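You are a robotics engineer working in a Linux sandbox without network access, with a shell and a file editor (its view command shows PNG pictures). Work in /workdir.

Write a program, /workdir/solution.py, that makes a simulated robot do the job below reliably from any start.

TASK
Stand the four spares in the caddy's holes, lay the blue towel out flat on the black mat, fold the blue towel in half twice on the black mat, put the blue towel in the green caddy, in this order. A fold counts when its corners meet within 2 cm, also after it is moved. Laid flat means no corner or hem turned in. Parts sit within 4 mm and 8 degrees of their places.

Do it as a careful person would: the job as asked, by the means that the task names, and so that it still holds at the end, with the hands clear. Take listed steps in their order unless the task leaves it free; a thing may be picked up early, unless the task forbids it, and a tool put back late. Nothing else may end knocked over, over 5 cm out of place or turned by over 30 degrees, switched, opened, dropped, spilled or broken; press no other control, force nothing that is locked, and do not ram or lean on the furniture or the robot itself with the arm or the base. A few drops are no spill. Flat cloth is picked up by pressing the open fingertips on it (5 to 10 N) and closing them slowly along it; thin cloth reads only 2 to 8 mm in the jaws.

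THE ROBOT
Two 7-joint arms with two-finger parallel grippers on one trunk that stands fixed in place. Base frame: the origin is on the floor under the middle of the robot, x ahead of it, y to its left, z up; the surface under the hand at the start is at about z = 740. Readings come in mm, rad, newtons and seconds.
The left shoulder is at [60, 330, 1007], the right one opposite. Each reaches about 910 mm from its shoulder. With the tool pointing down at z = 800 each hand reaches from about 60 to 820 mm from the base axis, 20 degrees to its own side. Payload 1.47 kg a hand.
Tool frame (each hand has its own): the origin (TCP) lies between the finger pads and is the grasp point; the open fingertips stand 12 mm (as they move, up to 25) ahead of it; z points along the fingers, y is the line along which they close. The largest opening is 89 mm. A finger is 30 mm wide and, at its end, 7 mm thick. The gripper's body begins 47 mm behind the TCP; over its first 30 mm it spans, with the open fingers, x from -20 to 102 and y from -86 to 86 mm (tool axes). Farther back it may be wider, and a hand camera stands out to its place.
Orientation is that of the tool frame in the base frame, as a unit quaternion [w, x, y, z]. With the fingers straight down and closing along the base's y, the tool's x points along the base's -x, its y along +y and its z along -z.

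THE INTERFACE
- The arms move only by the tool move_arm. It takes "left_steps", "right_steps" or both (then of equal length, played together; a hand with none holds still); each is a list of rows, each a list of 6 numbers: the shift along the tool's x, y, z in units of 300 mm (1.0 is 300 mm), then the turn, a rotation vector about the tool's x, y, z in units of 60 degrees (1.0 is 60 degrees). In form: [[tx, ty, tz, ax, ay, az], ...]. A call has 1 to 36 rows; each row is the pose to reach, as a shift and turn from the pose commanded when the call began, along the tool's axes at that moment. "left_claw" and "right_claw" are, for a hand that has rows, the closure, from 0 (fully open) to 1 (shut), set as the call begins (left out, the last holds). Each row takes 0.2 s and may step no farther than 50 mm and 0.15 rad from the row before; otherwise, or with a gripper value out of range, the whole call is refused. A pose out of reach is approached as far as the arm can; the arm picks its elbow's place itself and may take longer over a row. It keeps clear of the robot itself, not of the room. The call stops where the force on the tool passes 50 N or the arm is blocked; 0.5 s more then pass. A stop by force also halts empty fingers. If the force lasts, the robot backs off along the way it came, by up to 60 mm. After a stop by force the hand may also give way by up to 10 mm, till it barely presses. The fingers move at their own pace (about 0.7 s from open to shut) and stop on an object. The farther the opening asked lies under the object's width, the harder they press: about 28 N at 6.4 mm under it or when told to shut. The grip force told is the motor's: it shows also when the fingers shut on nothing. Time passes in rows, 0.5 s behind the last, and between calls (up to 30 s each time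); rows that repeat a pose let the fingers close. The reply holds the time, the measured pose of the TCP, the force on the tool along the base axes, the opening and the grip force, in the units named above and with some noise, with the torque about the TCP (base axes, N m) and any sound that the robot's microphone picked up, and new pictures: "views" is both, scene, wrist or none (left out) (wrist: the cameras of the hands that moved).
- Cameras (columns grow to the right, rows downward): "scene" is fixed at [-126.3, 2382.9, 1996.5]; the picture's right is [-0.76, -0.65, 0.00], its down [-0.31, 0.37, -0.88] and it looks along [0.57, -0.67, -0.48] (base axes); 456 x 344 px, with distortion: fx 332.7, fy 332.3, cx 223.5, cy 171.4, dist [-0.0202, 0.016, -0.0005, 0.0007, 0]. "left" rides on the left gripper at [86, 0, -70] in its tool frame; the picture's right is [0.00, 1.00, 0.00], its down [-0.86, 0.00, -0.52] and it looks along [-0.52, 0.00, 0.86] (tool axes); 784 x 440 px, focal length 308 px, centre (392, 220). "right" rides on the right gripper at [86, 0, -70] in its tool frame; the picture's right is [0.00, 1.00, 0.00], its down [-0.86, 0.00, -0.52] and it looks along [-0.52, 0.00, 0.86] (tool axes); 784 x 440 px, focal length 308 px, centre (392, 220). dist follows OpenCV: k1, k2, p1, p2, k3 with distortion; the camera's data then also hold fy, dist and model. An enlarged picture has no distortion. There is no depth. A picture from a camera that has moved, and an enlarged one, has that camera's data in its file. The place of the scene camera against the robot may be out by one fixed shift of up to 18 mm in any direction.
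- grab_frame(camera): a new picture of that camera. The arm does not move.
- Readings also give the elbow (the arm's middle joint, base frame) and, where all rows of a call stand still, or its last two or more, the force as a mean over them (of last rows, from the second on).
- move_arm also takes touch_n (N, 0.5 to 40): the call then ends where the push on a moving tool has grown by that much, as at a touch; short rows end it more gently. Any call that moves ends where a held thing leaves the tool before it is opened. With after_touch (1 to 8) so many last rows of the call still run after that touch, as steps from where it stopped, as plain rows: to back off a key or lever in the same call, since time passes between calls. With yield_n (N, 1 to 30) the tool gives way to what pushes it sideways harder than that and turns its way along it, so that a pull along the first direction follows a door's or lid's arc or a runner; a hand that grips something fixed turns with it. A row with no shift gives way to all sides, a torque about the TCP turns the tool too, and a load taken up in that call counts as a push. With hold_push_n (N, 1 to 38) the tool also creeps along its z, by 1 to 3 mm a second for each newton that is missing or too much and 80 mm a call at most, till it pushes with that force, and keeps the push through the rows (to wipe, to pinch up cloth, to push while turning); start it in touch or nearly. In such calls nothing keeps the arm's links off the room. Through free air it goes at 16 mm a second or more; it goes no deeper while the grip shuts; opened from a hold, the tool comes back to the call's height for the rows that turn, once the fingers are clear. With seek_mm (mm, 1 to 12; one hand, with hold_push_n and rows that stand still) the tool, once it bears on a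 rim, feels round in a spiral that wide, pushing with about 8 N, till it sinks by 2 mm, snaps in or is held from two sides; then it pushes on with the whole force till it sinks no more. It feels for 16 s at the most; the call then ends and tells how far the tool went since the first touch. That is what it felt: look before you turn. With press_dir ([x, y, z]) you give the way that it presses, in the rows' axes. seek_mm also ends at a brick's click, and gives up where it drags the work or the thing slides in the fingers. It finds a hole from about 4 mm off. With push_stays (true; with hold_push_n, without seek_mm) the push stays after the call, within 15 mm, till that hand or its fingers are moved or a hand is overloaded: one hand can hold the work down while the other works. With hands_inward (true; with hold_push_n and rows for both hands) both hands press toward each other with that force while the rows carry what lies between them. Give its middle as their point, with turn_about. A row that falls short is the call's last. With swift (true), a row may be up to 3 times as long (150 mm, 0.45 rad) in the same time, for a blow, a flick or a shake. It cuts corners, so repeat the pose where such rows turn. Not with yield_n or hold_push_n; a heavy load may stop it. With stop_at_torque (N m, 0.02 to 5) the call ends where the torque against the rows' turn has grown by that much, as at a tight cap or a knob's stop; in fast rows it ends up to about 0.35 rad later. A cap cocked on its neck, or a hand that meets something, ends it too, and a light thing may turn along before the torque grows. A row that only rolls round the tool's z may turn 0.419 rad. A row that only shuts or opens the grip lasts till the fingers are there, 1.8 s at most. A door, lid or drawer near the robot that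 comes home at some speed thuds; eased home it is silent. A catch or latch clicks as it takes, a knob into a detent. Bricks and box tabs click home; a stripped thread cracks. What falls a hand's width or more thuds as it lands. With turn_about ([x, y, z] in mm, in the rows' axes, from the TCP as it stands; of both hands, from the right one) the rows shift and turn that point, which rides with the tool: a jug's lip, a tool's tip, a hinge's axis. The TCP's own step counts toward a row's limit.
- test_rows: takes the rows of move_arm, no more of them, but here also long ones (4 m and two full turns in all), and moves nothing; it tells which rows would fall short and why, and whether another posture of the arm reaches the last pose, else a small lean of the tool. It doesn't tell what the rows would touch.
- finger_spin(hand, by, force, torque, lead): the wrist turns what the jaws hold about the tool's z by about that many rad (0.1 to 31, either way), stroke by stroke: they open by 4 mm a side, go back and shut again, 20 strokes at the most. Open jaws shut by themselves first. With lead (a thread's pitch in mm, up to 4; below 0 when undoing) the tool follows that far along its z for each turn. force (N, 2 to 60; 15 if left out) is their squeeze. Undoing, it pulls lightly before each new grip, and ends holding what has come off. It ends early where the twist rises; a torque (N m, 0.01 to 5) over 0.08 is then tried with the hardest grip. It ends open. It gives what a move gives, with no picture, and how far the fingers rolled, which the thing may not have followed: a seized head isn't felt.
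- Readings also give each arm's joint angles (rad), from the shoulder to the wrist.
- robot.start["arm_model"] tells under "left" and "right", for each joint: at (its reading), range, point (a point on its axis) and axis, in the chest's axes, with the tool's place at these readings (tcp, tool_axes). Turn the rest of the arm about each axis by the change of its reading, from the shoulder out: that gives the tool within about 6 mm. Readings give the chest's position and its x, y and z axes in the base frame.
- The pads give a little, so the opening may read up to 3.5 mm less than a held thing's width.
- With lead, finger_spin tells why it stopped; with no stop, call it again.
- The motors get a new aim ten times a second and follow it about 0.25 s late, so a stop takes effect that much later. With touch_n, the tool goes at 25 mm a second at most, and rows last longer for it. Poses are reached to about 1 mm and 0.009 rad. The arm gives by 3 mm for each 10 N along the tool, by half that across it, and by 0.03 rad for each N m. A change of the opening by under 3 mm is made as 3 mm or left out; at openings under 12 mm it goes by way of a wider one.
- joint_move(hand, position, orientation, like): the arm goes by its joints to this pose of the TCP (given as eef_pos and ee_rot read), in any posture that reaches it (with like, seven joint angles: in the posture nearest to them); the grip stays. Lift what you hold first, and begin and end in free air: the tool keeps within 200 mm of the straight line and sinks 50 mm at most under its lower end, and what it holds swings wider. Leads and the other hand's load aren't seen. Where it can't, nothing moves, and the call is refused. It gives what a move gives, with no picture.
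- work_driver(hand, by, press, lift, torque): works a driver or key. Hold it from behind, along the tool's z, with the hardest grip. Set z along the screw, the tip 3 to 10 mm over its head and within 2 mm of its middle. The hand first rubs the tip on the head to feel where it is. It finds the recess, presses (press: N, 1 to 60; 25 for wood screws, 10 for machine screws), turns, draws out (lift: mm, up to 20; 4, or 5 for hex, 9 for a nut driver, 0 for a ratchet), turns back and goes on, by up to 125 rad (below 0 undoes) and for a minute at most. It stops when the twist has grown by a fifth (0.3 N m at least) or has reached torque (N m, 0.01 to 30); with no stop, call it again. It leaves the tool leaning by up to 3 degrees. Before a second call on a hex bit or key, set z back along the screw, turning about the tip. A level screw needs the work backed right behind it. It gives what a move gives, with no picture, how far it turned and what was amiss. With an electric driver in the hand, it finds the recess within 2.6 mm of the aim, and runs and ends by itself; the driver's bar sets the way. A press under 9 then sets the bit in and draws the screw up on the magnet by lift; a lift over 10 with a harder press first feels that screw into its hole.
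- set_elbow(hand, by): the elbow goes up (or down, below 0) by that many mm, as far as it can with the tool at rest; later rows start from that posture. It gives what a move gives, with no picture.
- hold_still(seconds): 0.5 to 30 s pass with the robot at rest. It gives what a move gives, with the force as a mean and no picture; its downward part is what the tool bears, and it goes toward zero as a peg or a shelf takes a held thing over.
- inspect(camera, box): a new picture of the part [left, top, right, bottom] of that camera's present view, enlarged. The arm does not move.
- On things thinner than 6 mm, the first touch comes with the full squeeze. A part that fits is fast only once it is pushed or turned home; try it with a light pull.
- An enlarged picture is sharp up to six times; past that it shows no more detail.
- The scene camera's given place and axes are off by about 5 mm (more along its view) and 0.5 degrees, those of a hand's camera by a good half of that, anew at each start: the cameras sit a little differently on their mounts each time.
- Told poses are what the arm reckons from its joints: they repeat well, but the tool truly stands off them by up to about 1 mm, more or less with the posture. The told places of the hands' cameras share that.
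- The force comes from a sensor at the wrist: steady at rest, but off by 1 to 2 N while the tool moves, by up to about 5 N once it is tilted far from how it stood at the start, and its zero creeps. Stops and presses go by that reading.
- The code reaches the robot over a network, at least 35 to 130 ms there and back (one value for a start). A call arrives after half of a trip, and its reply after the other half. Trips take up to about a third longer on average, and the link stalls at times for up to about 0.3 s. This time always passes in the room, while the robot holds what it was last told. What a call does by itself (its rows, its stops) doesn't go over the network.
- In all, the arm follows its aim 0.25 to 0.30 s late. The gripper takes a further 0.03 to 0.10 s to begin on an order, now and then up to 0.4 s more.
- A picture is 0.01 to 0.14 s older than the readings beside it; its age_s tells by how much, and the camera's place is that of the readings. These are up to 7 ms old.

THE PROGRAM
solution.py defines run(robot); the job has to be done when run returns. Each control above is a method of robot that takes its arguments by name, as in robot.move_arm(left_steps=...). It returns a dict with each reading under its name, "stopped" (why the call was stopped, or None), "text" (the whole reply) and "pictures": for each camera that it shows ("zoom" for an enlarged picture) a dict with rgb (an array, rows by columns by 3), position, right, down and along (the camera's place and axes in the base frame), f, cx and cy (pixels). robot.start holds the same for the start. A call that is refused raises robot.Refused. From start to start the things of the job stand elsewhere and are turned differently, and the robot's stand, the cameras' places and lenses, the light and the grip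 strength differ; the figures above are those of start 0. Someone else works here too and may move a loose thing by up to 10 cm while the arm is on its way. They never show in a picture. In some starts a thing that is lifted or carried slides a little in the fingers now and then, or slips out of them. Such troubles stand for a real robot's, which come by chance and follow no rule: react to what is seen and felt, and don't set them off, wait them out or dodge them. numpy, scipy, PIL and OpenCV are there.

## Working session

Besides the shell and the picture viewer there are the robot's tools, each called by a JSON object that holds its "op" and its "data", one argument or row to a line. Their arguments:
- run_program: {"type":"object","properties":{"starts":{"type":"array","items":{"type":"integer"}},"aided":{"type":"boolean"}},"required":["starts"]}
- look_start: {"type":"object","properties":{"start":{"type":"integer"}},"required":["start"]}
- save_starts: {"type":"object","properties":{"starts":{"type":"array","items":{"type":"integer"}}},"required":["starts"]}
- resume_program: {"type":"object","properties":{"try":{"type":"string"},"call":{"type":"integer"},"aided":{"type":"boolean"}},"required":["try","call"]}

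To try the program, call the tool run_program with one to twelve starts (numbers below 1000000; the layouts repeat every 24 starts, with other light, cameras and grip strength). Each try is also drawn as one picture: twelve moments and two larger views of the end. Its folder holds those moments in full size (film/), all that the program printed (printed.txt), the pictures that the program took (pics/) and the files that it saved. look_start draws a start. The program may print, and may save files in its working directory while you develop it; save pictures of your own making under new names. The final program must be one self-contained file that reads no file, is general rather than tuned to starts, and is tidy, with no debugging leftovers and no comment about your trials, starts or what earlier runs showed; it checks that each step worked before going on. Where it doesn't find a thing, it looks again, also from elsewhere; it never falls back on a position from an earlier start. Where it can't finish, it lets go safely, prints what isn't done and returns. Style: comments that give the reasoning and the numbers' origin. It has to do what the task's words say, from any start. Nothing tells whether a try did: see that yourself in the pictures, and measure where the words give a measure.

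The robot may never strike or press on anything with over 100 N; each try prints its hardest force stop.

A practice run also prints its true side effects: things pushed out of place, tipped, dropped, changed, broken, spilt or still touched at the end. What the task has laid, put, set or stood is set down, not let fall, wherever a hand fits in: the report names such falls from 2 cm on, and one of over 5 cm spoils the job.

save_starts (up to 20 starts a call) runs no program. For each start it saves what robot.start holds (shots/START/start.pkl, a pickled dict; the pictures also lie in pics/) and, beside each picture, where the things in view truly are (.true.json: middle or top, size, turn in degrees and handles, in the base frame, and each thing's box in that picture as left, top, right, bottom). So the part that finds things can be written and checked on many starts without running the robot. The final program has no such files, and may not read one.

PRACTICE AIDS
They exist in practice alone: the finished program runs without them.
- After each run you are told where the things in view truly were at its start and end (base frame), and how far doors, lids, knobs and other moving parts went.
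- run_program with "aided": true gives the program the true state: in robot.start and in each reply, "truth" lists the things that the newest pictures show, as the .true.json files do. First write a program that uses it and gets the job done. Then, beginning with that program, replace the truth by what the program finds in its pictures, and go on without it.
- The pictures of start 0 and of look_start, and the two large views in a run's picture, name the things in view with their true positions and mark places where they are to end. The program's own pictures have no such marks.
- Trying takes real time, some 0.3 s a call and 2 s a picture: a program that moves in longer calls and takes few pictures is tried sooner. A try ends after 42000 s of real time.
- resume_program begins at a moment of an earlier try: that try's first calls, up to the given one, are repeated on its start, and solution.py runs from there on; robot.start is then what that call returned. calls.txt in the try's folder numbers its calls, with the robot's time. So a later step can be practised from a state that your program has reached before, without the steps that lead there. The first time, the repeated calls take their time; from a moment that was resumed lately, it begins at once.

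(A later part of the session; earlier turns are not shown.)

```bash
cd /workdir/src && cat a_base.py d_2handle.py
```

```text
"""Stand four spares in a caddy, then spread a towel, fold it twice and lay it in the caddy.

Lengths are in mm and angles in degrees, in the base frame. All places come from the hand cameras;
the scene camera is too far off to be of use. Only the things' sizes and colours are given here.
"""
from collections import Counter, namedtuple
from itertools import combinations, product

import cv2
import numpy as np
from scipy.ndimage import gaussian_filter1d, map_coordinates, maximum_filter1d
from scipy.optimize import least_squares
from scipy.signal import find_peaks
from scipy.spatial.transform import Rotation

UP = np.array([0., 0., 1.])
HANDS = ('left', 'right')
OTHER = {'left': 'right', 'right': 'left'}
SIDE = {'left': 1, 'right': -1}
SHOULDER = {hand: np.array([60., 330. * SIDE[hand]]) for hand in HANDS}
WIDE = 88.8                              # the full opening, as it reads
CAMERA = np.array([86., 0., -70.])       # a hand camera in its tool's frame
FINGERTIP = (((15, 47.5, 10.1), (15, 50.5, 10.1)),      # an open finger's outline, in the tool's frame:
             ((15, 52.4, 8), (15, 52.4, -3)),           # its front edge, its back, the end of its pad
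             ((-8, 45.4, 11.5), (10, 45.4, 11.5)))
LOOK_DOWN = 31                           # with this lean of the tool its camera looks straight down
ELBOW_LIMIT = -378                       # the wall is at y = -545, and the elbow's housing is bulky

TABLE = 740.
MAT = TABLE + 3
CADDY_FLOOR, BLOCK_TOP, CADDY_RIM = MAT + 1, MAT + 29, MAT + 31

# Hue from, hue to, least saturation, after white balance. Glare pales the pot's lid and the
# carton's top, so their limits are low; wood (0.5) differs from the phial (0.75) in saturation.
# Amber is what the phial's orange turns to where it is overexposed.
COLOURS = {'blue': (195, 235, 0.22), 'towel': (195, 235, 0.3), 'green': (100, 165, 0.25), 'yellow': (41, 66, 0.42),
           'orange': (12, 37, 0.66), 'amber': (30, 56, 0.58), 'wood': (20, 42, 0.36)}


class Setback(Exception):
    """A step has not worked out."""


# ---------------------------------------------------------------------------------- geometry

def unit(vector):
    return np.asarray(vector, float) / np.linalg.norm(vector)


def distance(a, b):
    return float(np.linalg.norm(np.subtract(a, b)))


def wrap(angle, period=360):
    """The equal angle nearest to zero."""
    return (angle + period / 2) % period - period / 2


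def toward(heading):
    """The level unit vector with this heading."""
    return np.array([np.cos(np.radians(heading)), np.sin(np.radians(heading)), 0.])


def heading_of(vector):
    return float(np.degrees(np.arctan2(vector[1], vector[0])))


def angle_from(first, second):
    """The turn about the vertical from one vector to another; also for rows of vectors."""
    return np.degrees(np.arctan2(np.cross(first, second)[..., 2], (first * second).sum(-1)))


def at_height(point, z):
    return np.array([point[0], point[1], z], float)


def turn(axis, angle):
    return Rotation.from_rotvec(np.radians(angle) * np.asarray(axis, float)).as_matrix()


def turn_between(first, second):
    """The rotation vector (rad) from one orientation to another, in the first one's axes."""
    return Rotation.from_matrix(first.T @ second).as_rotvec()


def tool(heading=0., lean=0., roll=0.):
    """The orientation with the fingers leaning from straight down toward the heading.

    At roll 0 the camera is on the upper, far side and the jaws close across the heading.
    """
    return turn(UP, heading) @ turn([0, -1, 0], lean) @ np.diag([1., -1., -1.]) @ turn(UP, roll)


def bearing(hand, point):
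    """The heading from a hand's shoulder to a point. Leaning this way is easiest on the wrist."""
    return heading_of(np.asarray(point[:2]) - SHOULDER[hand])


def outstretched(hand, point, lean, roll=0.):
    return np.array(point, float), tool(bearing(hand, point), lean, roll)


def raised(pose, by):
    return pose[0] + by * UP, pose[1]


def looking(eye, axes=tool(0, LOOK_DOWN)):
    """The tool's pose that puts its camera at the eye."""
    return np.asarray(eye, float) - axes @ CAMERA, axes


def finger_length(opening):
    """How far the fingertips stand ahead of the TCP: 12 mm when open, 24 when shut.

    The fingers swing on links of 55 mm whose pivots lie 8.9 mm off the middle.
    """
    return np.sqrt(55 ** 2 - (opening / 2 - 8.9) ** 2) - 30.04


def meeting_point(lines):
    """The point nearest to all (origin, direction) lines, and its greatest distance from them."""
    across = [np.eye(3) - np.outer(way, way) for _, way in lines]
    point = np.linalg.solve(sum(across), sum(a @ origin for a, (origin, _) in zip(across, lines)))
    return point, max(np.linalg.norm(np.cross(point - origin, way)) for origin, way in lines)


def circle(radius, count=32, phase=0.):
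    angles = np.radians(phase + np.arange(count) * 360 / count)
    return radius * np.c_[np.cos(angles), np.sin(angles)]


# ---------------------------------------------------------------------------------- pictures

def sample(image, pixels):
    """Interpolated values of a one-channel image; a pixel's middle lies at +0.5."""
    return map_coordinates(image, [pixels[..., 1] - .5, pixels[..., 0] - .5], order=1, mode='nearest')


def patches(mask, least=1):
    """The outer contours of a mask's patches, largest first, in pixel coordinates."""
    contours = cv2.findContours(mask.astype(np.uint8), cv2.RETR_EXTERNAL, cv2.CHAIN_APPROX_NONE)[0]
    contours = sorted(contours, key=cv2.contourArea, reverse=True)
    return [c[:, 0] + .5 for c in contours if cv2.contourArea(c) >= least]


def opened(mask, size=3):
    return cv2.morphologyEx(mask.astype(np.uint8), cv2.MORPH_OPEN, np.ones((size, size)))


def area_of(polygon):
    return cv2.contourArea(np.float32(polygon[:, :2]))


class Box(namedtuple('Box', 'centre heading length width')):
    """A level rectangle; its length lies along the heading."""

    @classmethod
    def around(cls, points, near=0.):
        """The smallest one that holds the points, with the heading nearest to `near`."""
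        centre, sides, angle = cv2.minAreaRect(np.float32(np.asarray(points)[:, :2]))
        heading = near + wrap(angle - near, 90)
        if round((heading - angle) / 90) % 2:
            sides = sides[::-1]
        return cls(at_height(centre, MAT), heading, *sides)

    def point(self, ahead=0., left=0., z=MAT):
        return at_height(self.centre + ahead * toward(self.heading) + left * toward(self.heading + 90), z)

    def local(self, points):
        """Ahead and to the left of the middle."""
        return (np.asarray(points)[..., :2] - self.centre[:2]) @ turn(UP, self.heading)[:2, :2]

    def holds(self, points, margin=0.):
        return (np.abs(self.local(points)) <= np.array([self.length, self.width]) / 2 + margin).all(-1)


def around(point, size):
    return Box(at_height(point, MAT), 0., size, size)


class View:
    """A hand camera's picture, corrected for the camera's seat and its colour cast."""

    def __init__(self, picture, shift=np.zeros(3), gains=1.):
        self.axes = np.array([picture[key] for key in ('right', 'down', 'along')], float).T
        self.eye = np.array(picture['position'], float) + self.axes @ shift
        self.focal = picture['f']
        self.middle = np.array([picture['cx'], picture['cy']], float)
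        self.rgb = np.float32(picture['rgb'] * gains)
        smooth = cv2.GaussianBlur(self.rgb, (0, 0), 0.7)
        self.grey = smooth.mean(2)
        self.hue, self.saturation, self.value = cv2.split(cv2.cvtColor(smooth, cv2.COLOR_RGB2HSV))

    def blank(self, points):
        """Takes the colour out of the convex thing with these corners."""
        cv2.fillConvexPoly(self.saturation, cv2.convexHull(np.int32(self.pixels(points))), 0)

    def pixels(self, points):
        local = (np.asarray(points, float) - self.eye) @ self.axes
        return self.middle + self.focal * local[..., :2] / np.maximum(local[..., 2:], 1)

    def rays(self, pixels):
        flat = (np.asarray(pixels, float) - self.middle) / self.focal
        rays = np.concatenate([flat, np.ones_like(flat[..., :1])], -1) @ self.axes.T
        return rays / np.linalg.norm(rays, axis=-1, keepdims=True)

    def on_level(self, pixels, z):
        rays = self.rays(pixels)
        return self.eye + rays * (z - self.eye[2]) / np.minimum(rays[..., 2:], -0.01)

    def mask(self, colour):
        first, last, least = COLOURS[colour]
        return (self.hue > first) & (self.hue < last) & (self.saturation > least) & (self.value > 25)

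    def inside(self, pixels, margin=2):
        return ((pixels > margin) & (pixels < np.array(self.grey.shape[::-1]) - margin)).all(-1)


# ---------------------------------------------------------------------------------- the robot

class Arm:
    """One arm's kinematics, to foresee where its elbow will go."""

    def __init__(self, model, chest):
        self.zero = np.array(model['at'])
        self.limits = np.array(model['range']).T
        self.pivots = np.array(model['point']) + chest
        self.hinges = np.array([unit(axis) for axis in model['axis']])
        self.tcp = np.array(model['tcp']) + chest
        self.tool_axes = Rotation.from_matrix(np.array(model['tool_axes']).T).as_matrix()

    def forward(self, joints):
        """The tool's pose, and each joint's pivot and axis."""
        turns = Rotation.from_rotvec(self.hinges * (joints - self.zero)[:, None]).as_matrix()
        axes, shift, pivots, hinges = np.eye(3), np.zeros(3), [], []
        for pivot, hinge, joint in zip(self.pivots, self.hinges, turns):
            pivots.append(axes @ pivot + shift)
            hinges.append(axes @ hinge)
            axes, shift = axes @ joint, shift + axes @ (pivot - joint @ pivot)
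        return axes @ self.tcp + shift, axes @ self.tool_axes, np.array(pivots), np.array(hinges)

    def reach(self, joints, pose, elbow_y=None, locked=()):
        """The joints that give the pose with the least change, as rows do, and the elbow's y.

        With elbow_y the one joint to spare is used to bring the elbow there.
        """
        for _ in range(40):
            point, axes, pivots, hinges = self.forward(joints)
            error = np.r_[pose[0] - point, 200 * axes @ turn_between(axes, pose[1])]    # 200 mm a radian
            slopes = np.vstack([np.cross(hinges, point - pivots).T, 200 * hinges.T])
            slopes[:, list(locked)] = 0
            if elbow_y is not None:
                error = np.r_[error, 0.2 * (elbow_y - pivots[3, 1])]
                slopes = np.vstack([slopes, 0.2 * np.cross(hinges, pivots[3] - pivots)[:, 1] * (np.arange(7) < 3)])
            if np.linalg.norm(error) < 0.3:
                break
            change = slopes.T @ np.linalg.solve(slopes @ slopes.T + 100 * np.eye(len(error)), error)
            joints = np.clip(joints + change * 0.3 / max(np.abs(change).max(), 0.3), *self.limits)
        return joints, pivots[3, 1]

    def neutral(self, pose):
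        """The joints that give the pose with the elbow on top and the forearm least twisted."""
        joints = np.array([0., 0., 0., 2., 0., 0.5, 0.])
        for locked in ((2, 4), (2,)):
            joints = self.reach(joints, pose, locked=locked)[0]
        return joints

    def middle_line(self, pose):
        """Points along the arm from the elbow to the fingers."""
        pivots = self.forward(self.neutral(pose))[2]
        return np.linspace(pivots[[3, 4, 6]], [*pivots[[4, 6]], pose[0]], 8).reshape(-1, 3)

    def outmost_elbow(self, joints, path):
        outmost = np.inf
        for pose in path:
            joints, elbow_y = self.reach(joints, pose)
            outmost = min(outmost, elbow_y)
        return outmost


class Rig:
    """The robot, moved by poses in the base frame."""

    def __init__(self, robot):
        self.robot = robot
        self.reply = robot.start
        dbg_start(robot)  #DBG
        self.arms = {hand: Arm(robot.start['arm_model'][hand], np.array(robot.start['chest position'])) for hand in HANDS}
        self.shift = {hand: np.zeros(3) for hand in HANDS}
        self.gains = {hand: np.ones(3) for hand in HANDS}
        self.stopped = None

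    def position(self, hand):
        return np.array(self.reply[hand + '_eef_pos'], float)

    def axes(self, hand):
        w, x, y, z = self.reply[hand + '_ee_rot']
        return Rotation.from_quat([x, y, z, w]).as_matrix()

    def pose(self, hand):
        return self.position(hand), self.axes(hand)

    def joints(self, hand):
        return np.array(self.reply[hand + '_joint angles'])

    def reaches(self, hand, pose):
        """Whether the arm gets there with its elbow still bent and its wrist short of the stop at 3.05 rad."""
        arm = self.arms[hand]
        joints = arm.neutral(pose)
        return distance(arm.forward(joints)[0], pose[0]) < 2 and joints[3] > 0.7 and abs(joints[6]) < 2.75

    def room_between(self, poses):
        """The least distance between the arms' middle lines with the hands in these poses."""
        left, right = (self.arms[hand].middle_line(poses[hand]) for hand in HANDS)
        return np.linalg.norm(left[:, None] - right, axis=2).min()

    def opening(self, hand):
        return self.reply[hand + '_opening']

    def call(self, control, **arguments):
        try:
            self.reply = getattr(self.robot, control)(**arguments)
        except self.robot.Refused as refusal:
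            raise Setback(f'{control} was refused: {refusal}')
        self.stopped = self.reply['stopped']
        dbg_call(self, control)  #DBG

    def view(self, hand, box=None):
        """A camera's picture, or the part of it in a box, enlarged."""
        reply = self.robot.inspect(camera=hand, box=box) if box else self.robot.grab_frame(camera=hand)
        dbg_truth(reply, 1)  #DBG
        view = View(reply['pictures']['zoom' if box else hand], self.shift[hand], self.gains[hand])
        opening = self.opening(hand)
        for side in (1, -1):                          # the pads take on the colour of what is near them
            pad = [(x, side * (opening / 2 + y), z) for x in (-16, 16) for y in (-0.5, 8) for z in (-30, finger_length(opening))]
            view.blank(self.position(hand) + pad @ self.axes(hand).T)
        return view

    def play(self, paths, jaws=None, **options):
        """Plays one pose a row, 36 rows a call, until a call is stopped."""
        for first in range(0, len(next(iter(paths.values()))), 36):
            arguments = dict(options)
            for hand, path in paths.items():
                origin, axes = self.pose(hand)
                arguments[hand + '_steps'] = [
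                    np.r_[axes.T @ (point - origin) / 300, np.degrees(turn_between(axes, goal)) / 60].tolist()
                    for point, goal in path[first:first + 36]]
                opening = jaws.get(hand) if isinstance(jaws, dict) else jaws
                if opening is not None:
                    arguments[hand + '_claw'] = float(np.clip(1 - opening / WIDE, 0, 1))
< truncated lines 351-415 >
...t_move swings the elbow far out.
        """
        like = self.arms[hand].neutral(pose) if like is None else like
        x, y, z, w = Rotation.from_matrix(pose[1]).as_quat().tolist()
        try:
            self.call('joint_move', hand=hand, position=pose[0].tolist(), orientation=[w, x, y, z], like=like.tolist())
        except Setback:
            note('REFUSED', hand, pose[0], like)  #DBG
            if distance(pose[0], self.position(hand)) < 3:
                raise
            self.move({hand: pose})
        if np.abs(like - self.joints(hand)).max() > 0.12: note('POSTURE', hand, pose[0], like.round(2).tolist(), self.joints(hand).round(2).tolist(), self.reply[hand + '_elbow'])  #DBG
        if self.stopped:
            raise Setback(f'the {hand} arm was stopped ({self.stopped})')

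    def calibrate(self, hand, views):
        """Finds how a camera sits from where it sees the tips of the open fingers.

        The fingers are dark and ride with the camera, so they stay dark in the brightest of
        several pictures. What is left, a turn of about 0.3 degrees, is 0.5 mm at working range.
        """
        image = np.log(np.max([view.grey for view in views], 0) + 20)
        lean = np.radians(LOOK_DOWN)
        to_camera = np.array([[0, 1, 0], [-np.cos(lean), 0, -np.sin(lean)], [-np.sin(lean), 0, np.cos(lean)]])
        shifts = np.stack(np.meshgrid(*[np.arange(-32, 32, 0.5)] * 2), -1).reshape(-1, 1, 2)
        lines = []
        for side in (1, -1):
            score = 0
            for ends in FINGERTIP:
                local = (np.linspace(*ends, 8) * [1, side, 1] - CAMERA) @ to_camera.T
                pixels = views[0].middle + views[0].focal * local[:, :2] / local[:, 2:]
                outward = side * unit(pixels[-1] - pixels[0])[::-1] * [1.5, -1.5]
                score = score + (sample(image, pixels + shifts + outward)
                                 - sample(image, pixels + shifts - outward)).mean(1).clip(0) ** 0.5
            tip = to_camera @ (np.mean(FINGERTIP[0], 0) * [1, side, 1] - CAMERA)
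            seen = tip[:2] / tip[2] + shifts[score.argmax(), 0] / views[0].focal
            lines.append((tip, unit([*seen, 1])))
        shift, miss = meeting_point(lines)
        if miss < 1.5 and np.abs(shift).max() < 14:
            self.shift[hand] = shift


# ---------------------------------------------------------------------------------- handling cloth

EMPTY = 0.9                              # shut jaws read up to 0.4 mm; with one layer in them, 1.5 or more
PINCH = 42                               # jaws this wide raise a ridge; narrower ones slide over the cloth


def touching(point, axes, opening):
    """The pose in which the fingertips' lowest edge is on the mat at the point."""
    edge = [-15 * np.sign(axes[2, 0]) * (abs(axes[2, 0]) > 0.05), 0, finger_length(opening)]
    return at_height(point, MAT) - axes @ edge, axes


def reach_down(rig, hand, spot, heading):
    """The steepest orientation that reaches the spot with the jaws closing across a heading, or None.

    Both fingertips have to touch, so the tool can lean only along that heading; backward by
    little, as that brings the camera down. Far out, or where the wrist would have to wind round
    the other way, the heading gives way toward the arm's.
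    """
    toward_arm = bearing(hand, spot) - heading
    for give, lean in ((0, 0), (0, 15), (0, -15), (25, 0), (0, 28), (25, 28), (50, 28), (75, 28)):
        axes = tool(heading + np.clip(toward_arm, -give, give), lean)
        if abs(toward_arm) - give < 158 and rig.reaches(hand, raised(touching(spot, axes, PINCH), 10)):
            return axes


def check_cloth(rig, hands):
    for hand in hands:
        if rig.opening(hand) < EMPTY:
            raise Setback(f'the {hand} hand has no cloth in it')


def pinch(rig, spots):
    """Presses the open fingertips on the cloth at {hand: (point, axes)}, closes them along it and lifts the ridge.

    The hands are so stiff that one layer more under a finger takes the other off the cloth, so
    they are first tilted till both fingers bear.
    """
    def load(hand):
        return np.array([rig.reply[hand + '_ft_force'], rig.reply[hand + '_ft_torque']])

    def press(opening, tilts):
        rig.play({hand: [(rig.position(hand), rig.axes(hand) @ turn([1, 0, 0], tilt))] * 2 for hand, tilt in tilts.items()},
                 opening, hold_push_n=8)

    poses = {hand: touching(*spot, PINCH) for hand, spot in spots.items()}
    for hand in sorted(poses, reverse=True):          # the right hand first, as it has been looking from the middle
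        point, axes = raised(poses[hand], 110)        # and drawn back, to keep the elbow bent
        rig.posture(hand, (point - 35 * toward(bearing(hand, point)), axes))
    rig.move({hand: raised(pose, 35) for hand, pose in poses.items()}, PINCH, rest=2)
    free = {hand: load(hand) for hand in poses}
    rig.move({hand: raised(pose, 4) for hand, pose in poses.items()}, step=5, touch_n=6)
    tilts = dict.fromkeys(poses, 0.)
    for _ in range(6):
        press(PINCH, tilts)
        for hand, tilt in tilts.items():
            push, torque = (load(hand) - free[hand]) @ rig.axes(hand)
            # Where the push acts: -1 and 1 are the two fingertips. A tilt of 1.5 degrees makes up for one layer.
            where = (1000 * torque[0] + finger_length(PINCH) * push[1]) / max(-push[2], 2) / (PINCH / 2 + 3.5)
            tilt = -tilt / 2 if tilt * where < 0 else np.sign(where) * (abs(tilt) or 1.5)
            tilts[hand] = tilt * (abs(where) > 0.6)
            DBG.setdefault('lv', []).append('%s%.1f' % (hand[0], where))  #DBG
        if not any(tilts.values()):
            break
    note('level', PINCH, *DBG.pop('lv'), *[rig.axes(h)[2, 1] * 57.3 for h in poses], *[rig.position(h) for h in poses])  #DBG
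    press(0, dict.fromkeys(poses, 0.))
    rig.rise(list(spots), 15)
    note('pinch', [rig.opening(hand) for hand in spots]); towel('pinched')  #DBG
    check_cloth(rig, spots)
    # Far out, an arm can rise only by drawing back.
    rig.move({hand: (rig.position(hand) + [-25, 0, 25], None) for hand in spots})


def scrape(rig, edge, inward, bite):
    """Takes up all layers at a folded edge with the right hand.

    One finger pins them, `bite` from the edge, while the other runs along the mat and gets under
    them. To keep that one down, the hand tilts the more, the narrower its jaws get.
    """
    def tilted(tilt):
        return turn(np.cross(inward, UP), tilt) @ tool(heading_of(inward) - 90)

    def to_pin(axes, opening):
        return axes @ [0, -opening / 2, finger_length(opening)]

    openings = np.linspace(bite + 8, 0, 5)
    pose = at_height(edge + bite * inward, CLOTH) - to_pin(tilted(8), openings[0]), tilted(8)
    rig.posture('right', raised(pose, 110))
    rig.move({'right': raised(pose, 32)}, openings[0], rest=2)
    rig.move({'right': pose}, step=5, touch_n=4)
    if DBG.get('drift'):
        rig.play({'right': [rig.pose('right')] * 2}, hold_push_n=DBG.get('dforce', 3))
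        rig.move({'right': (rig.position('right') + DBG['drift'] * inward, None)}, step=4, hold_push_n=DBG.get('dforce', 3))
    rig.play({'right': [rig.pose('right')] * 2}, hold_push_n=10)
    if DBG.get('see'): DBG['see']('down')  #DBG
    for opening, narrower, tilt in zip(openings, openings[1:], (10, 13, 18, 22)):
        pin = rig.position('right') + to_pin(rig.axes('right'), opening)
        rig.play({'right': [(pin - to_pin(tilted(tilt), narrower), tilted(tilt))] * 2}, hold_push_n=10)
        rig.play({'right': [rig.pose('right')] * 2}, narrower, hold_push_n=10)
    rig.rise('right', 15)


def drag(rig, spots, goals):
    """Slides the towel over the table under the fingertips, which unlike a pinch leaves no crease."""
    axes = tool(0, 15)
    poses = {hand: touching(spot, axes, PINCH) for hand, spot in spots.items()}
    rig.move({hand: [raised(pose, 110), raised(pose, 20)] for hand, pose in poses.items()}, PINCH)
    rig.move({hand: raised(pose, 3) for hand, pose in poses.items()}, step=5, touch_n=4)
    push = dict(hold_push_n=4, press_dir=(axes.T @ -UP).tolist())
    rig.play({hand: [rig.pose(hand)] * 2 for hand in spots}, **push)
    rig.move({hand: (rig.position(hand) + at_height(goals[hand] - spots[hand], 0), None) for hand in spots}, step=12, **push)
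    rig.rise(list(spots), 70)


def press_on(rig, spot, force, heading=0.):
    """Brings the right hand's shut fingertips down on the cloth."""
    pose = touching(spot, tool(heading, 12 * (distance(spot[:2], SHOULDER['right']) > 650)), 0)
    rig.move({'right': [raised(pose, 80), raised(pose, 38)]}, 0)
    rig.move({'right': raised(pose, 2)}, step=5, touch_n=force)


def iron(rig, tip, heading):
    """Strokes a curled corner outward, just clear of the flat cloth, and presses it down."""
    press_on(rig, tip - 36 * toward(heading), 3, heading)
    start = rig.position('right') + 4 * UP
    rig.move({'right': [(start, None), (start + 32 * toward(heading), None)]}, step=4, touch_n=8)
    rig.play({'right': [rig.pose('right')] * 6}, hold_push_n=10, press_dir=(rig.axes('right').T @ -UP).tolist())
    rig.rise('right', 70)
    state('ironed')  #DBG


def slide(rig, spot, shift):
    """Shifts the top layer alone: cloth slips on cloth more easily than on the fingers or the mat."""
    press_on(rig, spot, 3)
    push = dict(hold_push_n=3, press_dir=(rig.axes('right').T @ -UP).tolist())
    rig.play({'right': [rig.pose('right')] * 2}, **push)
    state('pressed %s' % shift[:2])  #DBG
    rig.move({'right': (rig.position('right') + at_height(shift, 0), None)}, step=4, **push)
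    rig.rise('right', 70)
    state('slid')  #DBG


def turn_out(rig, hand, tip, outward):
    """Flips a small dog-ear over from behind and presses it flat; `tip` is the middle of its crease."""
    axes = tool(wrap(heading_of(outward) + 90, 180), 15)
    # The ear is 13 mm high. The fingers get under its point, follow it up and over, and come down on its crease.
    route = [raised(touching(tip + out * outward - 9 * axes[:, 0], axes, 0), up)
             for out, up in ((-40, 90), (-40, 15), (-36, 4), (-14, 4), (-4, 13), (4, 8), (9, 7), (3, 12), (3, 0))]
    rig.posture(hand, raised(route[0], 20))
    rig.move({hand: route[:2]}, 0, rest=2)
    rig.move({hand: route[2:-1]}, step=4, touch_n=8)
    note('turn out', rig.stopped); towel('stroked')  #DBG
    rig.move({hand: route[-1]}, step=4, touch_n=6)
    rig.move({hand: raised(route[-1], 70)})


def shake(rig, hands, times=2):
    """Jerks the cloth up and down by 100 mm, which shakes out folds that friction would keep."""
    rig.play({hand: [raised(rig.pose(hand), by) for by in (-100, -100, 0, 0) * times + (0, 0)] for hand in hands},
             swift=True)
    check_cloth(rig, hands)


def abreast(rig, base, span, *stages):
    """Routes for two hands side by side through (ahead of the base, height over the mat, lean) stages.

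    The jaws close across the line between the hands; each camera stays on the side that it is on.
    """
    line = rig.position('left') - rig.position('right')
    return {hand: [(base.point(ahead, SIDE[hand] * span / 2, MAT + height),
                    tool(base.heading, lean, -90 * np.sign(rig.axes(hand)[:, 0] @ line))) for ahead, height, lean in stages]
            for hand in HANDS}


def front_of(bench, left=0.):
    """A base for two hands on the table's edge, before the middle of the mat."""
    return around((bench.edge, bench.mat.centre[1] + left), 0)


def stretch(rig, most):
    """Draws the hands apart till the cloth pulls with 3 N; returns the span that leaves it just slack."""
    line = at_height(rig.position('left') - rig.position('right'), 0)
    more = (most * unit(line) - line) / 2
    rig.move({hand: (rig.position(hand) + SIDE[hand] * more, None) for hand in HANDS}, step=5, touch_n=3)
    check_cloth(rig, HANDS)
    note('span', distance(*map(rig.position, HANDS)), [rig.opening(hand) for hand in HANDS])  #DBG
    return distance(*map(rig.position, HANDS)) - 10


def release(rig, hands, opening=32):
    """Lets go and draws off; returns where."""
    points = [rig.position(hand) for hand in hands]
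    rig.grip(hands, opening)
    rig.rise(hands, 70)
    return points


def stand_by(rig, hand):
    rig.posture(hand, outstretched(hand, (440, 310 * SIDE[hand], 1100), 25))


def look_at_towel(rig, mat):
    """The towel's shape, from where the open fingers hide nothing on the table."""
    area = mat._replace(centre=mat.point(0, 90), length=mat.length + 160, width=mat.width + 270)
    stand_by(rig, 'left')
    for offset in ELSEWHERE:
        rig.posture('right', looking(np.array([570, -60, MAT + 430]) + offset))
        rig.grip('right', WIDE)
        shape = find_towel(rig.view('right'), area)
        if shape is not None:
            keep(shape.view, 'towel', [c.point for c in shape.corners]); towel()  #DBG
            return shape
    raise Setback('the towel is not to be seen')


def lay_in_row(rig, hand):
    """Shakes out what one hand holds and draws it down across the mat; returns where it let go."""
    def over(x, outward, height, lean):
        return outstretched(hand, (x, outward * SIDE[hand] - 40, MAT + height), lean)

    rig.move({hand: [over(590, max(SIDE[hand] * (rig.position(hand)[1] + 40), -110), 330, 25), over(610, -110, 360, 30)]})
    shake(rig, [hand])
    rig.move({hand: [over(620, 110, 80, 10), over(620, 170, 45, 0)]})
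    return release(rig, [hand])


def put_down(rig, bench):
    """Frees the hands after a setback. Cloth that hangs from them is laid on the mat first.

    Shut jaws count as holding whatever they read, as a thread's breadth of hem is enough to drag
    the towel off the table. Returns where they let it go, or None if none was hanging.
    """
    low = [hand for hand in HANDS if rig.position(hand)[2] < MAT + 110]
    aloft = [hand for hand in HANDS if rig.opening(hand) < 20 and hand not in low]
    if low:
        rig.move({hand: (at_height(rig.position(hand), MAT + 35), None) for hand in low}, step=5, touch_n=3)
        release(rig, low)
    if len(aloft) == 2:
        span = min(distance(*map(rig.position, HANDS)), 300)
        rig.move(abreast(rig, front_of(bench, 45), span, (110, 370, 10), (110, 230, 10), (230, 45, 10)))
        return release(rig, HANDS)
    if aloft:
        stand_by(rig, OTHER[aloft[0]])
        return lay_in_row(rig, aloft[0])


def recover(rig, bench, setback):
    """Reports a setback and puts the towel down, over again if that meets with one too."""
    print(f'Trying again: {setback}.')
    note('SETBACK', setback)  #DBG
    for _ in range(3):
        try:
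            return put_down(rig, bench)
        except Setback as another:
            print(f'Trying again: {another}.')
            note('SETBACK2', another)  #DBG
            if max(map(rig.opening, HANDS)) < 20:     # one hand alone is freer to move
                rig.grip(min(HANDS, key=rig.opening), WIDE)
```

```bash
cd /workdir/src && sed -n 345,420p a_base.py && cat d_1see.py
```

```text
                arguments[hand + '_steps'] = [
                    np.r_[axes.T @ (point - origin) / 300, np.degrees(turn_between(axes, goal)) / 60].tolist()
                    for point, goal in path[first:first + 36]]
                opening = jaws.get(hand) if isinstance(jaws, dict) else jaws
                if opening is not None:
                    arguments[hand + '_claw'] = float(np.clip(1 - opening / WIDE, 0, 1))
            self.call('move_arm', **arguments)
            if self.stopped:
                break

    def move(self, routes, jaws=None, step=35., rest=0, **options):
        """Moves hands through (point, axes) poses together, `step` mm a row; None keeps a value.

        Without a touch guard or a push, a stop or a pose that is not reached is a setback.
        """
        routes = {hand: route if isinstance(route, list) else [route] for hand, route in routes.items()}
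        paths = {hand: [self.pose(hand)] for hand in routes}
        for leg in range(max(map(len, routes.values()))):
            legs = {}
            for hand, route in routes.items():
                origin, axes = paths[hand][-1]
                point, goal = route[min(leg, len(route) - 1)]
                legs[hand] = (origin, axes, np.zeros(3) if point is None else point - origin,
                              np.zeros(3) if goal is None else turn_between(axes, goal))
            rows = int(max(max(np.linalg.norm(shift) / step, np.linalg.norm(spin) / 0.13)
                           for _, _, shift, spin in legs.values())) + 1
            for hand, (origin, axes, shift, spin) in legs.items():
                paths[hand] += [(origin + shift * part, axes @ Rotation.from_rotvec(spin * part).as_matrix())
                                for part in np.arange(1, rows + 1) / rows]
        if 'right' in paths:
            self.keep_elbow_in(paths['right'])
        self.play({hand: path[1:] + path[-1:] * rest for hand, path in paths.items()}, jaws, **options)
        if not options:
            if self.stopped:
                raise Setback(f'a move was stopped ({self.stopped})')
            for hand, path in paths.items():
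                if distance(self.position(hand), path[-1][0]) > 25:
                    note('SHORT', hand, self.position(hand), self.joints(hand).round(2).tolist(), why(self))  #DBG
                    raise Setback(f'the {hand} hand did not reach {path[-1][0].round()}')

    def keep_elbow_in(self, path):
        """Swings the right elbow inward first if the path would take it to the wall."""
        arm, joints = self.arms['right'], self.joints('right')
        pose = arm.forward(joints)[:2]
        now = self.reply['right_elbow'][1]
        if arm.outmost_elbow(joints, path) > min(ELBOW_LIMIT, now - 3):
            return
        postures = [joints]
        for inward in range(30, 211, 30):       # in small steps, as the tool strays between postures
            postures.append(arm.reach(postures[-1], pose, now + inward)[0])
            if arm.outmost_elbow(postures[-1], path) > ELBOW_LIMIT + 15:
                note('swing', inward, now, self.position('right'), path[-1][0])  #DBG
                for posture in postures[1:]:
                    self.posture('right', path[0], posture)
                return
        raise Setback('the right elbow would meet the wall')

    def grip(self, hands, opening, **options):
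        """Opens or shuts the jaws in place; such a row lasts till the fingers are there."""
        hands = [hands] if isinstance(hands, str) else hands
        self.play({hand: [self.pose(hand)] for hand in hands}, opening, **options)

    def rise(self, hands, by, jaws=None):
        hands = [hands] if isinstance(hands, str) else hands
        self.move({hand: (self.position(hand) + by * UP, None) for hand in hands}, jaws)

    def posture(self, hand, pose, like=None):
        """Goes to a pose by the joints.

        Rows let the elbow drift, and may turn the forearm over where the wrist gets straight.
        Not for poses with the wrist bent up: to those joint_move swings the elbow far out.
        """
        like = self.arms[hand].neutral(pose) if like is None else like
        x, y, z, w = Rotation.from_matrix(pose[1]).as_quat().tolist()
        try:
            self.call('joint_move', hand=hand, position=pose[0].tolist(), orientation=[w, x, y, z], like=like.tolist())


# ---------------------------------------------------------------------------------- seeing the towel

LENGTH, WIDTH = 350., 250.
DIAGONAL = np.hypot(LENGTH, WIDTH)
CLOTH = MAT + 2.5                        # the top of one layer on the mat


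class Corner(namedtuple('Corner', 'index tip point angle')):
    """A bend of an outline: its index and tip there, and the point where its two sides would meet."""

    @property
    def gap(self):
        return distance(self.tip, self.point)

    @property
    def square(self):
        """Whether it looks like one of the towel's own corners, if perhaps a curled one."""
        return abs(self.angle - 90) < 24 and self.gap < 14

    @property
    def sharp(self):
        """Turned in by as little as 20 mm, a corner falls 12 mm short of its point."""
        return abs(self.angle - 90) < 14 and self.gap < 8


class Hem(namedtuple('Hem', 'start end inward whole merit')):
    """A stretch of hem. inward: the way from it on to its cloth. whole: it has a square corner at both ends."""

    @property
    def short(self):
        """Whether it is a long hem with a side of the towel turned in."""
        return self.whole and distance(self.start, self.end) < LENGTH - 14


class Shape:
    """The towel as it lies: its outline, counter-clockwise and a point a millimetre, and its corners."""

    def __init__(self, view, contour, level):
        points = view.on_level(np.vstack([contour[::2], contour[:1]]), level)
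        if cv2.contourArea(np.float32(points[:, :2]), True) < 0:
            points = points[::-1]
        along = np.r_[0, np.cumsum(np.linalg.norm(np.diff(points, axis=0), axis=1))]
        self.view = view
        self.outline = np.array([np.interp(np.arange(along[-1]), along, column) for column in points.T]).T
        self.area = area_of(self.outline) / (LENGTH * WIDTH)
        self.middle = self.outline.mean(0)
        # A corner is where the outline turns outward by more than 45 degrees within 50 mm each way.
        ahead, behind = np.roll(self.outline, -50, 0) - self.outline, self.outline - np.roll(self.outline, 50, 0)
        bend = gaussian_filter1d(angle_from(behind, ahead), 8, mode='wrap')
        peaks = np.nonzero((bend > 45) & (bend == maximum_filter1d(bend, 81, mode='wrap')))[0]
        self.corners = [self.corner_at(index) for index in peaks]

    def along(self, index, steps):
        return self.outline[(index + np.asarray(steps)) % len(self.outline)]

    def depth(self, point):
        """How far inside the outline a point is."""
        return cv2.pointPolygonTest(np.float32(self.outline[::4, :2]), (float(point[0]), float(point[1])), True)

    def shadows(self):
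        """By what part the darkest lines well inside it are darker than the cloth beside them."""
        light = np.log(self.view.rgb[..., 1:].mean(2) + 10)
        dark = cv2.GaussianBlur(light, (0, 0), 4) - cv2.GaussianBlur(light, (0, 0), 0.9)
        box, parts = Box.around(self.outline), np.arange(-0.5, 0.5, 0.012)
        points = [box.point(ahead * (box.length - 56), left * (box.width - 56), self.middle[2]) for ahead in parts for left in parts]
        return np.percentile(sample(dark, self.view.pixels(points)), 99)

    def corner_at(self, index):
        sides = []
        for way in (1, -1):
            points = self.along(index, way * np.arange(25, 70))
            direction = np.linalg.svd(points - points.mean(0), full_matrices=False)[2][0]
            sides.append((points.mean(0), direction * np.sign(direction @ (points[-1] - points[0]))))
        angle = angle_from(sides[0][1], sides[1][1]) % 360
        point = meeting_point(sides)[0] if 30 < angle < 150 else self.outline[index]
        steps = np.arange(-25, 26)
        index += steps[np.linalg.norm(self.along(index, steps) - point, axis=1).argmin()]
        return Corner(index, self.along(index, 0), point, angle)

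    def hem_from(self, corner, way):
        """Follows the hem from a corner, forward (1) or back (-1) along the outline, while it runs straight."""
        points = self.along(corner.index, way * np.arange(400))
        steps = np.arange(40, 365)
        bend = way * angle_from(points[steps] - points[np.maximum(steps - 80, 8)], points[steps + 20] - points[steps])
        last = np.argmax(np.r_[np.abs(bend[:-1]) > 30, True])
        end = points[steps[last] + 10]
        others = [other for other in self.corners if other.square and distance(other.tip, end) < 25]
        end, clarity = others[0].tip if others else end, 0.02
        if bend[last] < 0 and steps[last] < 200:
            end, clarity = self.hem_within(points[8], points[steps[last]], way)
        inward = way * toward(heading_of(end - corner.tip) + 90)
        return Hem(corner.tip, end, inward, bool(others), min(distance(corner.tip, end), 300) + 3000 * clarity)

    def hem_within(self, start, notch, way):
        """Where two hems cross, the upper one goes on over the cloth as a thin dark line.

        Returns its end and by what part it is darker; grain alone gives up to 0.004.
        """
        light = np.log(self.view.rgb[..., 1:].mean(2) + 10)
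        dark = (cv2.GaussianBlur(light, (0, 0), 2.5) - cv2.GaussianBlur(light, (0, 0), 0.9)).clip(-0.02, 0.02)
        lines = []
        for angle in range(-12, 13):
            direction = toward(heading_of(notch - start) + angle)
            for aside in range(-4, 5, 2):
                points = notch + aside * np.cross(UP, direction) + np.arange(25, 105)[:, None] * direction
                lines.append((sample(dark, self.view.pixels(points)).mean(), angle))
        clarity, angle = max(lines)
        if clarity < 0.005:
            return notch, 0.
        direction = toward(heading_of(notch - start) + angle)
        ends = notch + np.arange(0, LENGTH - distance(start, notch), 4)[:, None] * direction
        beside = [self.depth(end + 10 * way * np.cross(UP, direction)) > 0 for end in ends]
        return ends[max(np.argmin(beside + [False]) - 1, 0)], clarity


def find_towel(view, area, level=CLOTH):
    """The shape of the largest blue patch within the area, or None."""
    mask = opened(view.mask('towel'), 2)
    mask[rows, columns] = area.holds(view.on_level(np.c_[columns, rows] + .5, level))
    found = patches(mask, (60 * view.focal / (view.eye[2] - level)) ** 2)
    return Shape(view, found[0], level) if found else None


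def thin_lines(image, within):
    """How much each pixel stands out as part of a thin light line, in units of the picture's grain."""
    x, y = np.meshgrid(*[np.arange(-14, 15)] * 2)
    answers = []
    for way in circle(1, 24)[:12]:
        along, across = (x * way[0] + y * way[1]) / 6, (y * way[0] - x * way[1]) / 1.5
        kernel = (1 - across ** 2) * np.exp(-(along ** 2 + across ** 2) / 2)
        answers.append(cv2.filter2D(image, -1, (kernel - kernel.mean()) / kernel.clip(0).sum()))
    # An edge is 4 pixels wide; the sheen on a wrinkle is 20, and is taken off.
    sheen = (cv2.GaussianBlur(image, (0, 0), 3.5) - cv2.GaussianBlur(image, (0, 0), 9)).clip(0)
    return (np.max(answers, 0) - 0.6 * sheen) / np.hypot(1.5 * np.median(np.abs(answers[0][within])), 0.002)


def layer_edges(view, cloth):
    """From 0 to 1, how surely a pixel is on a layer's edge: seen aslant a pale line, or in the shade a dark one."""
    within = cv2.erode(cloth, np.ones((9, 9)), borderValue=0) > 0
    if not within.any():
        raise Setback('the towel is no longer where it was')
    light, blue = np.log(view.rgb + 10), view.rgb[..., 2]
    # The weave drops out of the ratio of red to blue, except where the blue is overexposed.
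    glare = cv2.dilate(np.uint8(blue >= max(0.985 * blue.max(), 215)), np.ones((7, 7)))
    lines = np.maximum(thin_lines(light[..., 0] - light[..., 2], within) / (1 + glare),
                       thin_lines(-light[..., 1:].mean(2), within))
    lines = cv2.dilate(np.float32((lines / 3 - 1).clip(0, 1) * within), np.ones((3, 3)))      # 3 to 6 times the grain
    for piece in patches(cv2.dilate(np.uint8(lines > 0.3), np.ones((15, 15)))):
        if cv2.minEnclosingCircle(np.float32(piece))[1] < 110 and sample(within * 1., piece).all():
            cv2.fillPoly(lines, [np.int32(piece)], 0)       # a short line that ends within the cloth is a crease
    DBG['lines'] = lines  #DBG
    return lines


def trace_layers(view, rays):
    """Where each ray, a row of points that starts on the top layer, leaves that layer, and where the towel.

    The top layer's edge is the cheapest smooth path over all rays. It costs to be off any edge,
    and to have another edge inside; where none shows, the outline serves.
    """
    cloth = np.zeros(view.grey.shape, np.uint8)
    cv2.fillPoly(cloth, [np.int32(patch) for patch in patches(opened(view.mask('blue')), 2000)], 1)
    pixels, rows = view.pixels(rays), np.arange(len(rays))
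    on = np.logical_or.accumulate(((sample(cloth, pixels) > 0) & view.inside(pixels))[:, ::-1], 1)[:, ::-1]
    rim, line = (on.sum(1) - 1).clip(0), sample(layer_edges(view, cloth), pixels)
    passed = np.maximum.accumulate(np.pad(line, ((0, 0), (4, 0)))[:, :-4], 1)
    line[rows, rim] = 0.7
    costs = 1 - line + 0.35 * passed + 2 * ~on
    steps, total, back = np.arange(-5, 6), costs[0], []
    for cost in costs[1:]:
        options = np.array([np.roll(total, step) + 0.02 * abs(step) for step in steps])
        back.append(steps[options.argmin(0)])
        total = options.min(0) + cost
    path = [total.argmin()]
    for step in back[::-1]:
        path.append((path[-1] - step[path[-1]]) % len(total))
    return rays[rows, path[::-1]], rays[rows, rim]


def tips_in(view, frame):
    """The top layer's corner and the outline's corners, as seen on the frame's level.

    The frame stands on the corner of the rectangle round the towel, which lies behind it and to its right.
    """
    fan = np.array([toward(frame.heading + angle) for angle in np.arange(-5, 95, 0.5)])
    top, rim = trace_layers(view, frame.point(-62, -62, frame.centre[2]) + fan[:, None] * np.arange(10, 115, 0.5)[:, None])
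    outward = toward(frame.heading + 45)
    # A curled corner is blunt; its point is about over the middle of the blunt part.
    out = top @ outward
    middle = top[out > out.max() - 3].mean(0)
    peaks = find_peaks(rim @ outward, prominence=1.2, distance=8)[0]
    return middle + (out.max() + 1 - middle @ outward) * outward, list(rim[peaks] + 0.5 * outward)


def locate_tips(views, frame):
    """The top layer's corner, and those of the others that show. Their heights come from two views."""
    def locate(tip, partners, otherwise):
        meetings = [meeting_point([(view.eye, unit(seen - view.eye)) for view, seen in zip(views, (tip, partner))])
                    for partner in partners]
        meetings = [(point, miss) for point, miss in meetings if miss < 2 and MAT - 4 < point[2] < MAT + 32]
        return min(meetings, key=lambda meeting: meeting[1], default=[otherwise])[0]

    (top, rim), (top_again, rim_again) = (tips_in(view, frame) for view in views)
    # Where the views disagree, the inner corner is that of a crease.
    top = locate(top, [top_again], max(top, top_again, key=lambda tip: frame.local(tip).sum()))
    others = [locate(tip, rim_again, tip) for tip in rim]
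    return top, [tip for tip in others if distance(*views[0].on_level(views[0].pixels([tip, top]), top[2])) > 3]
```

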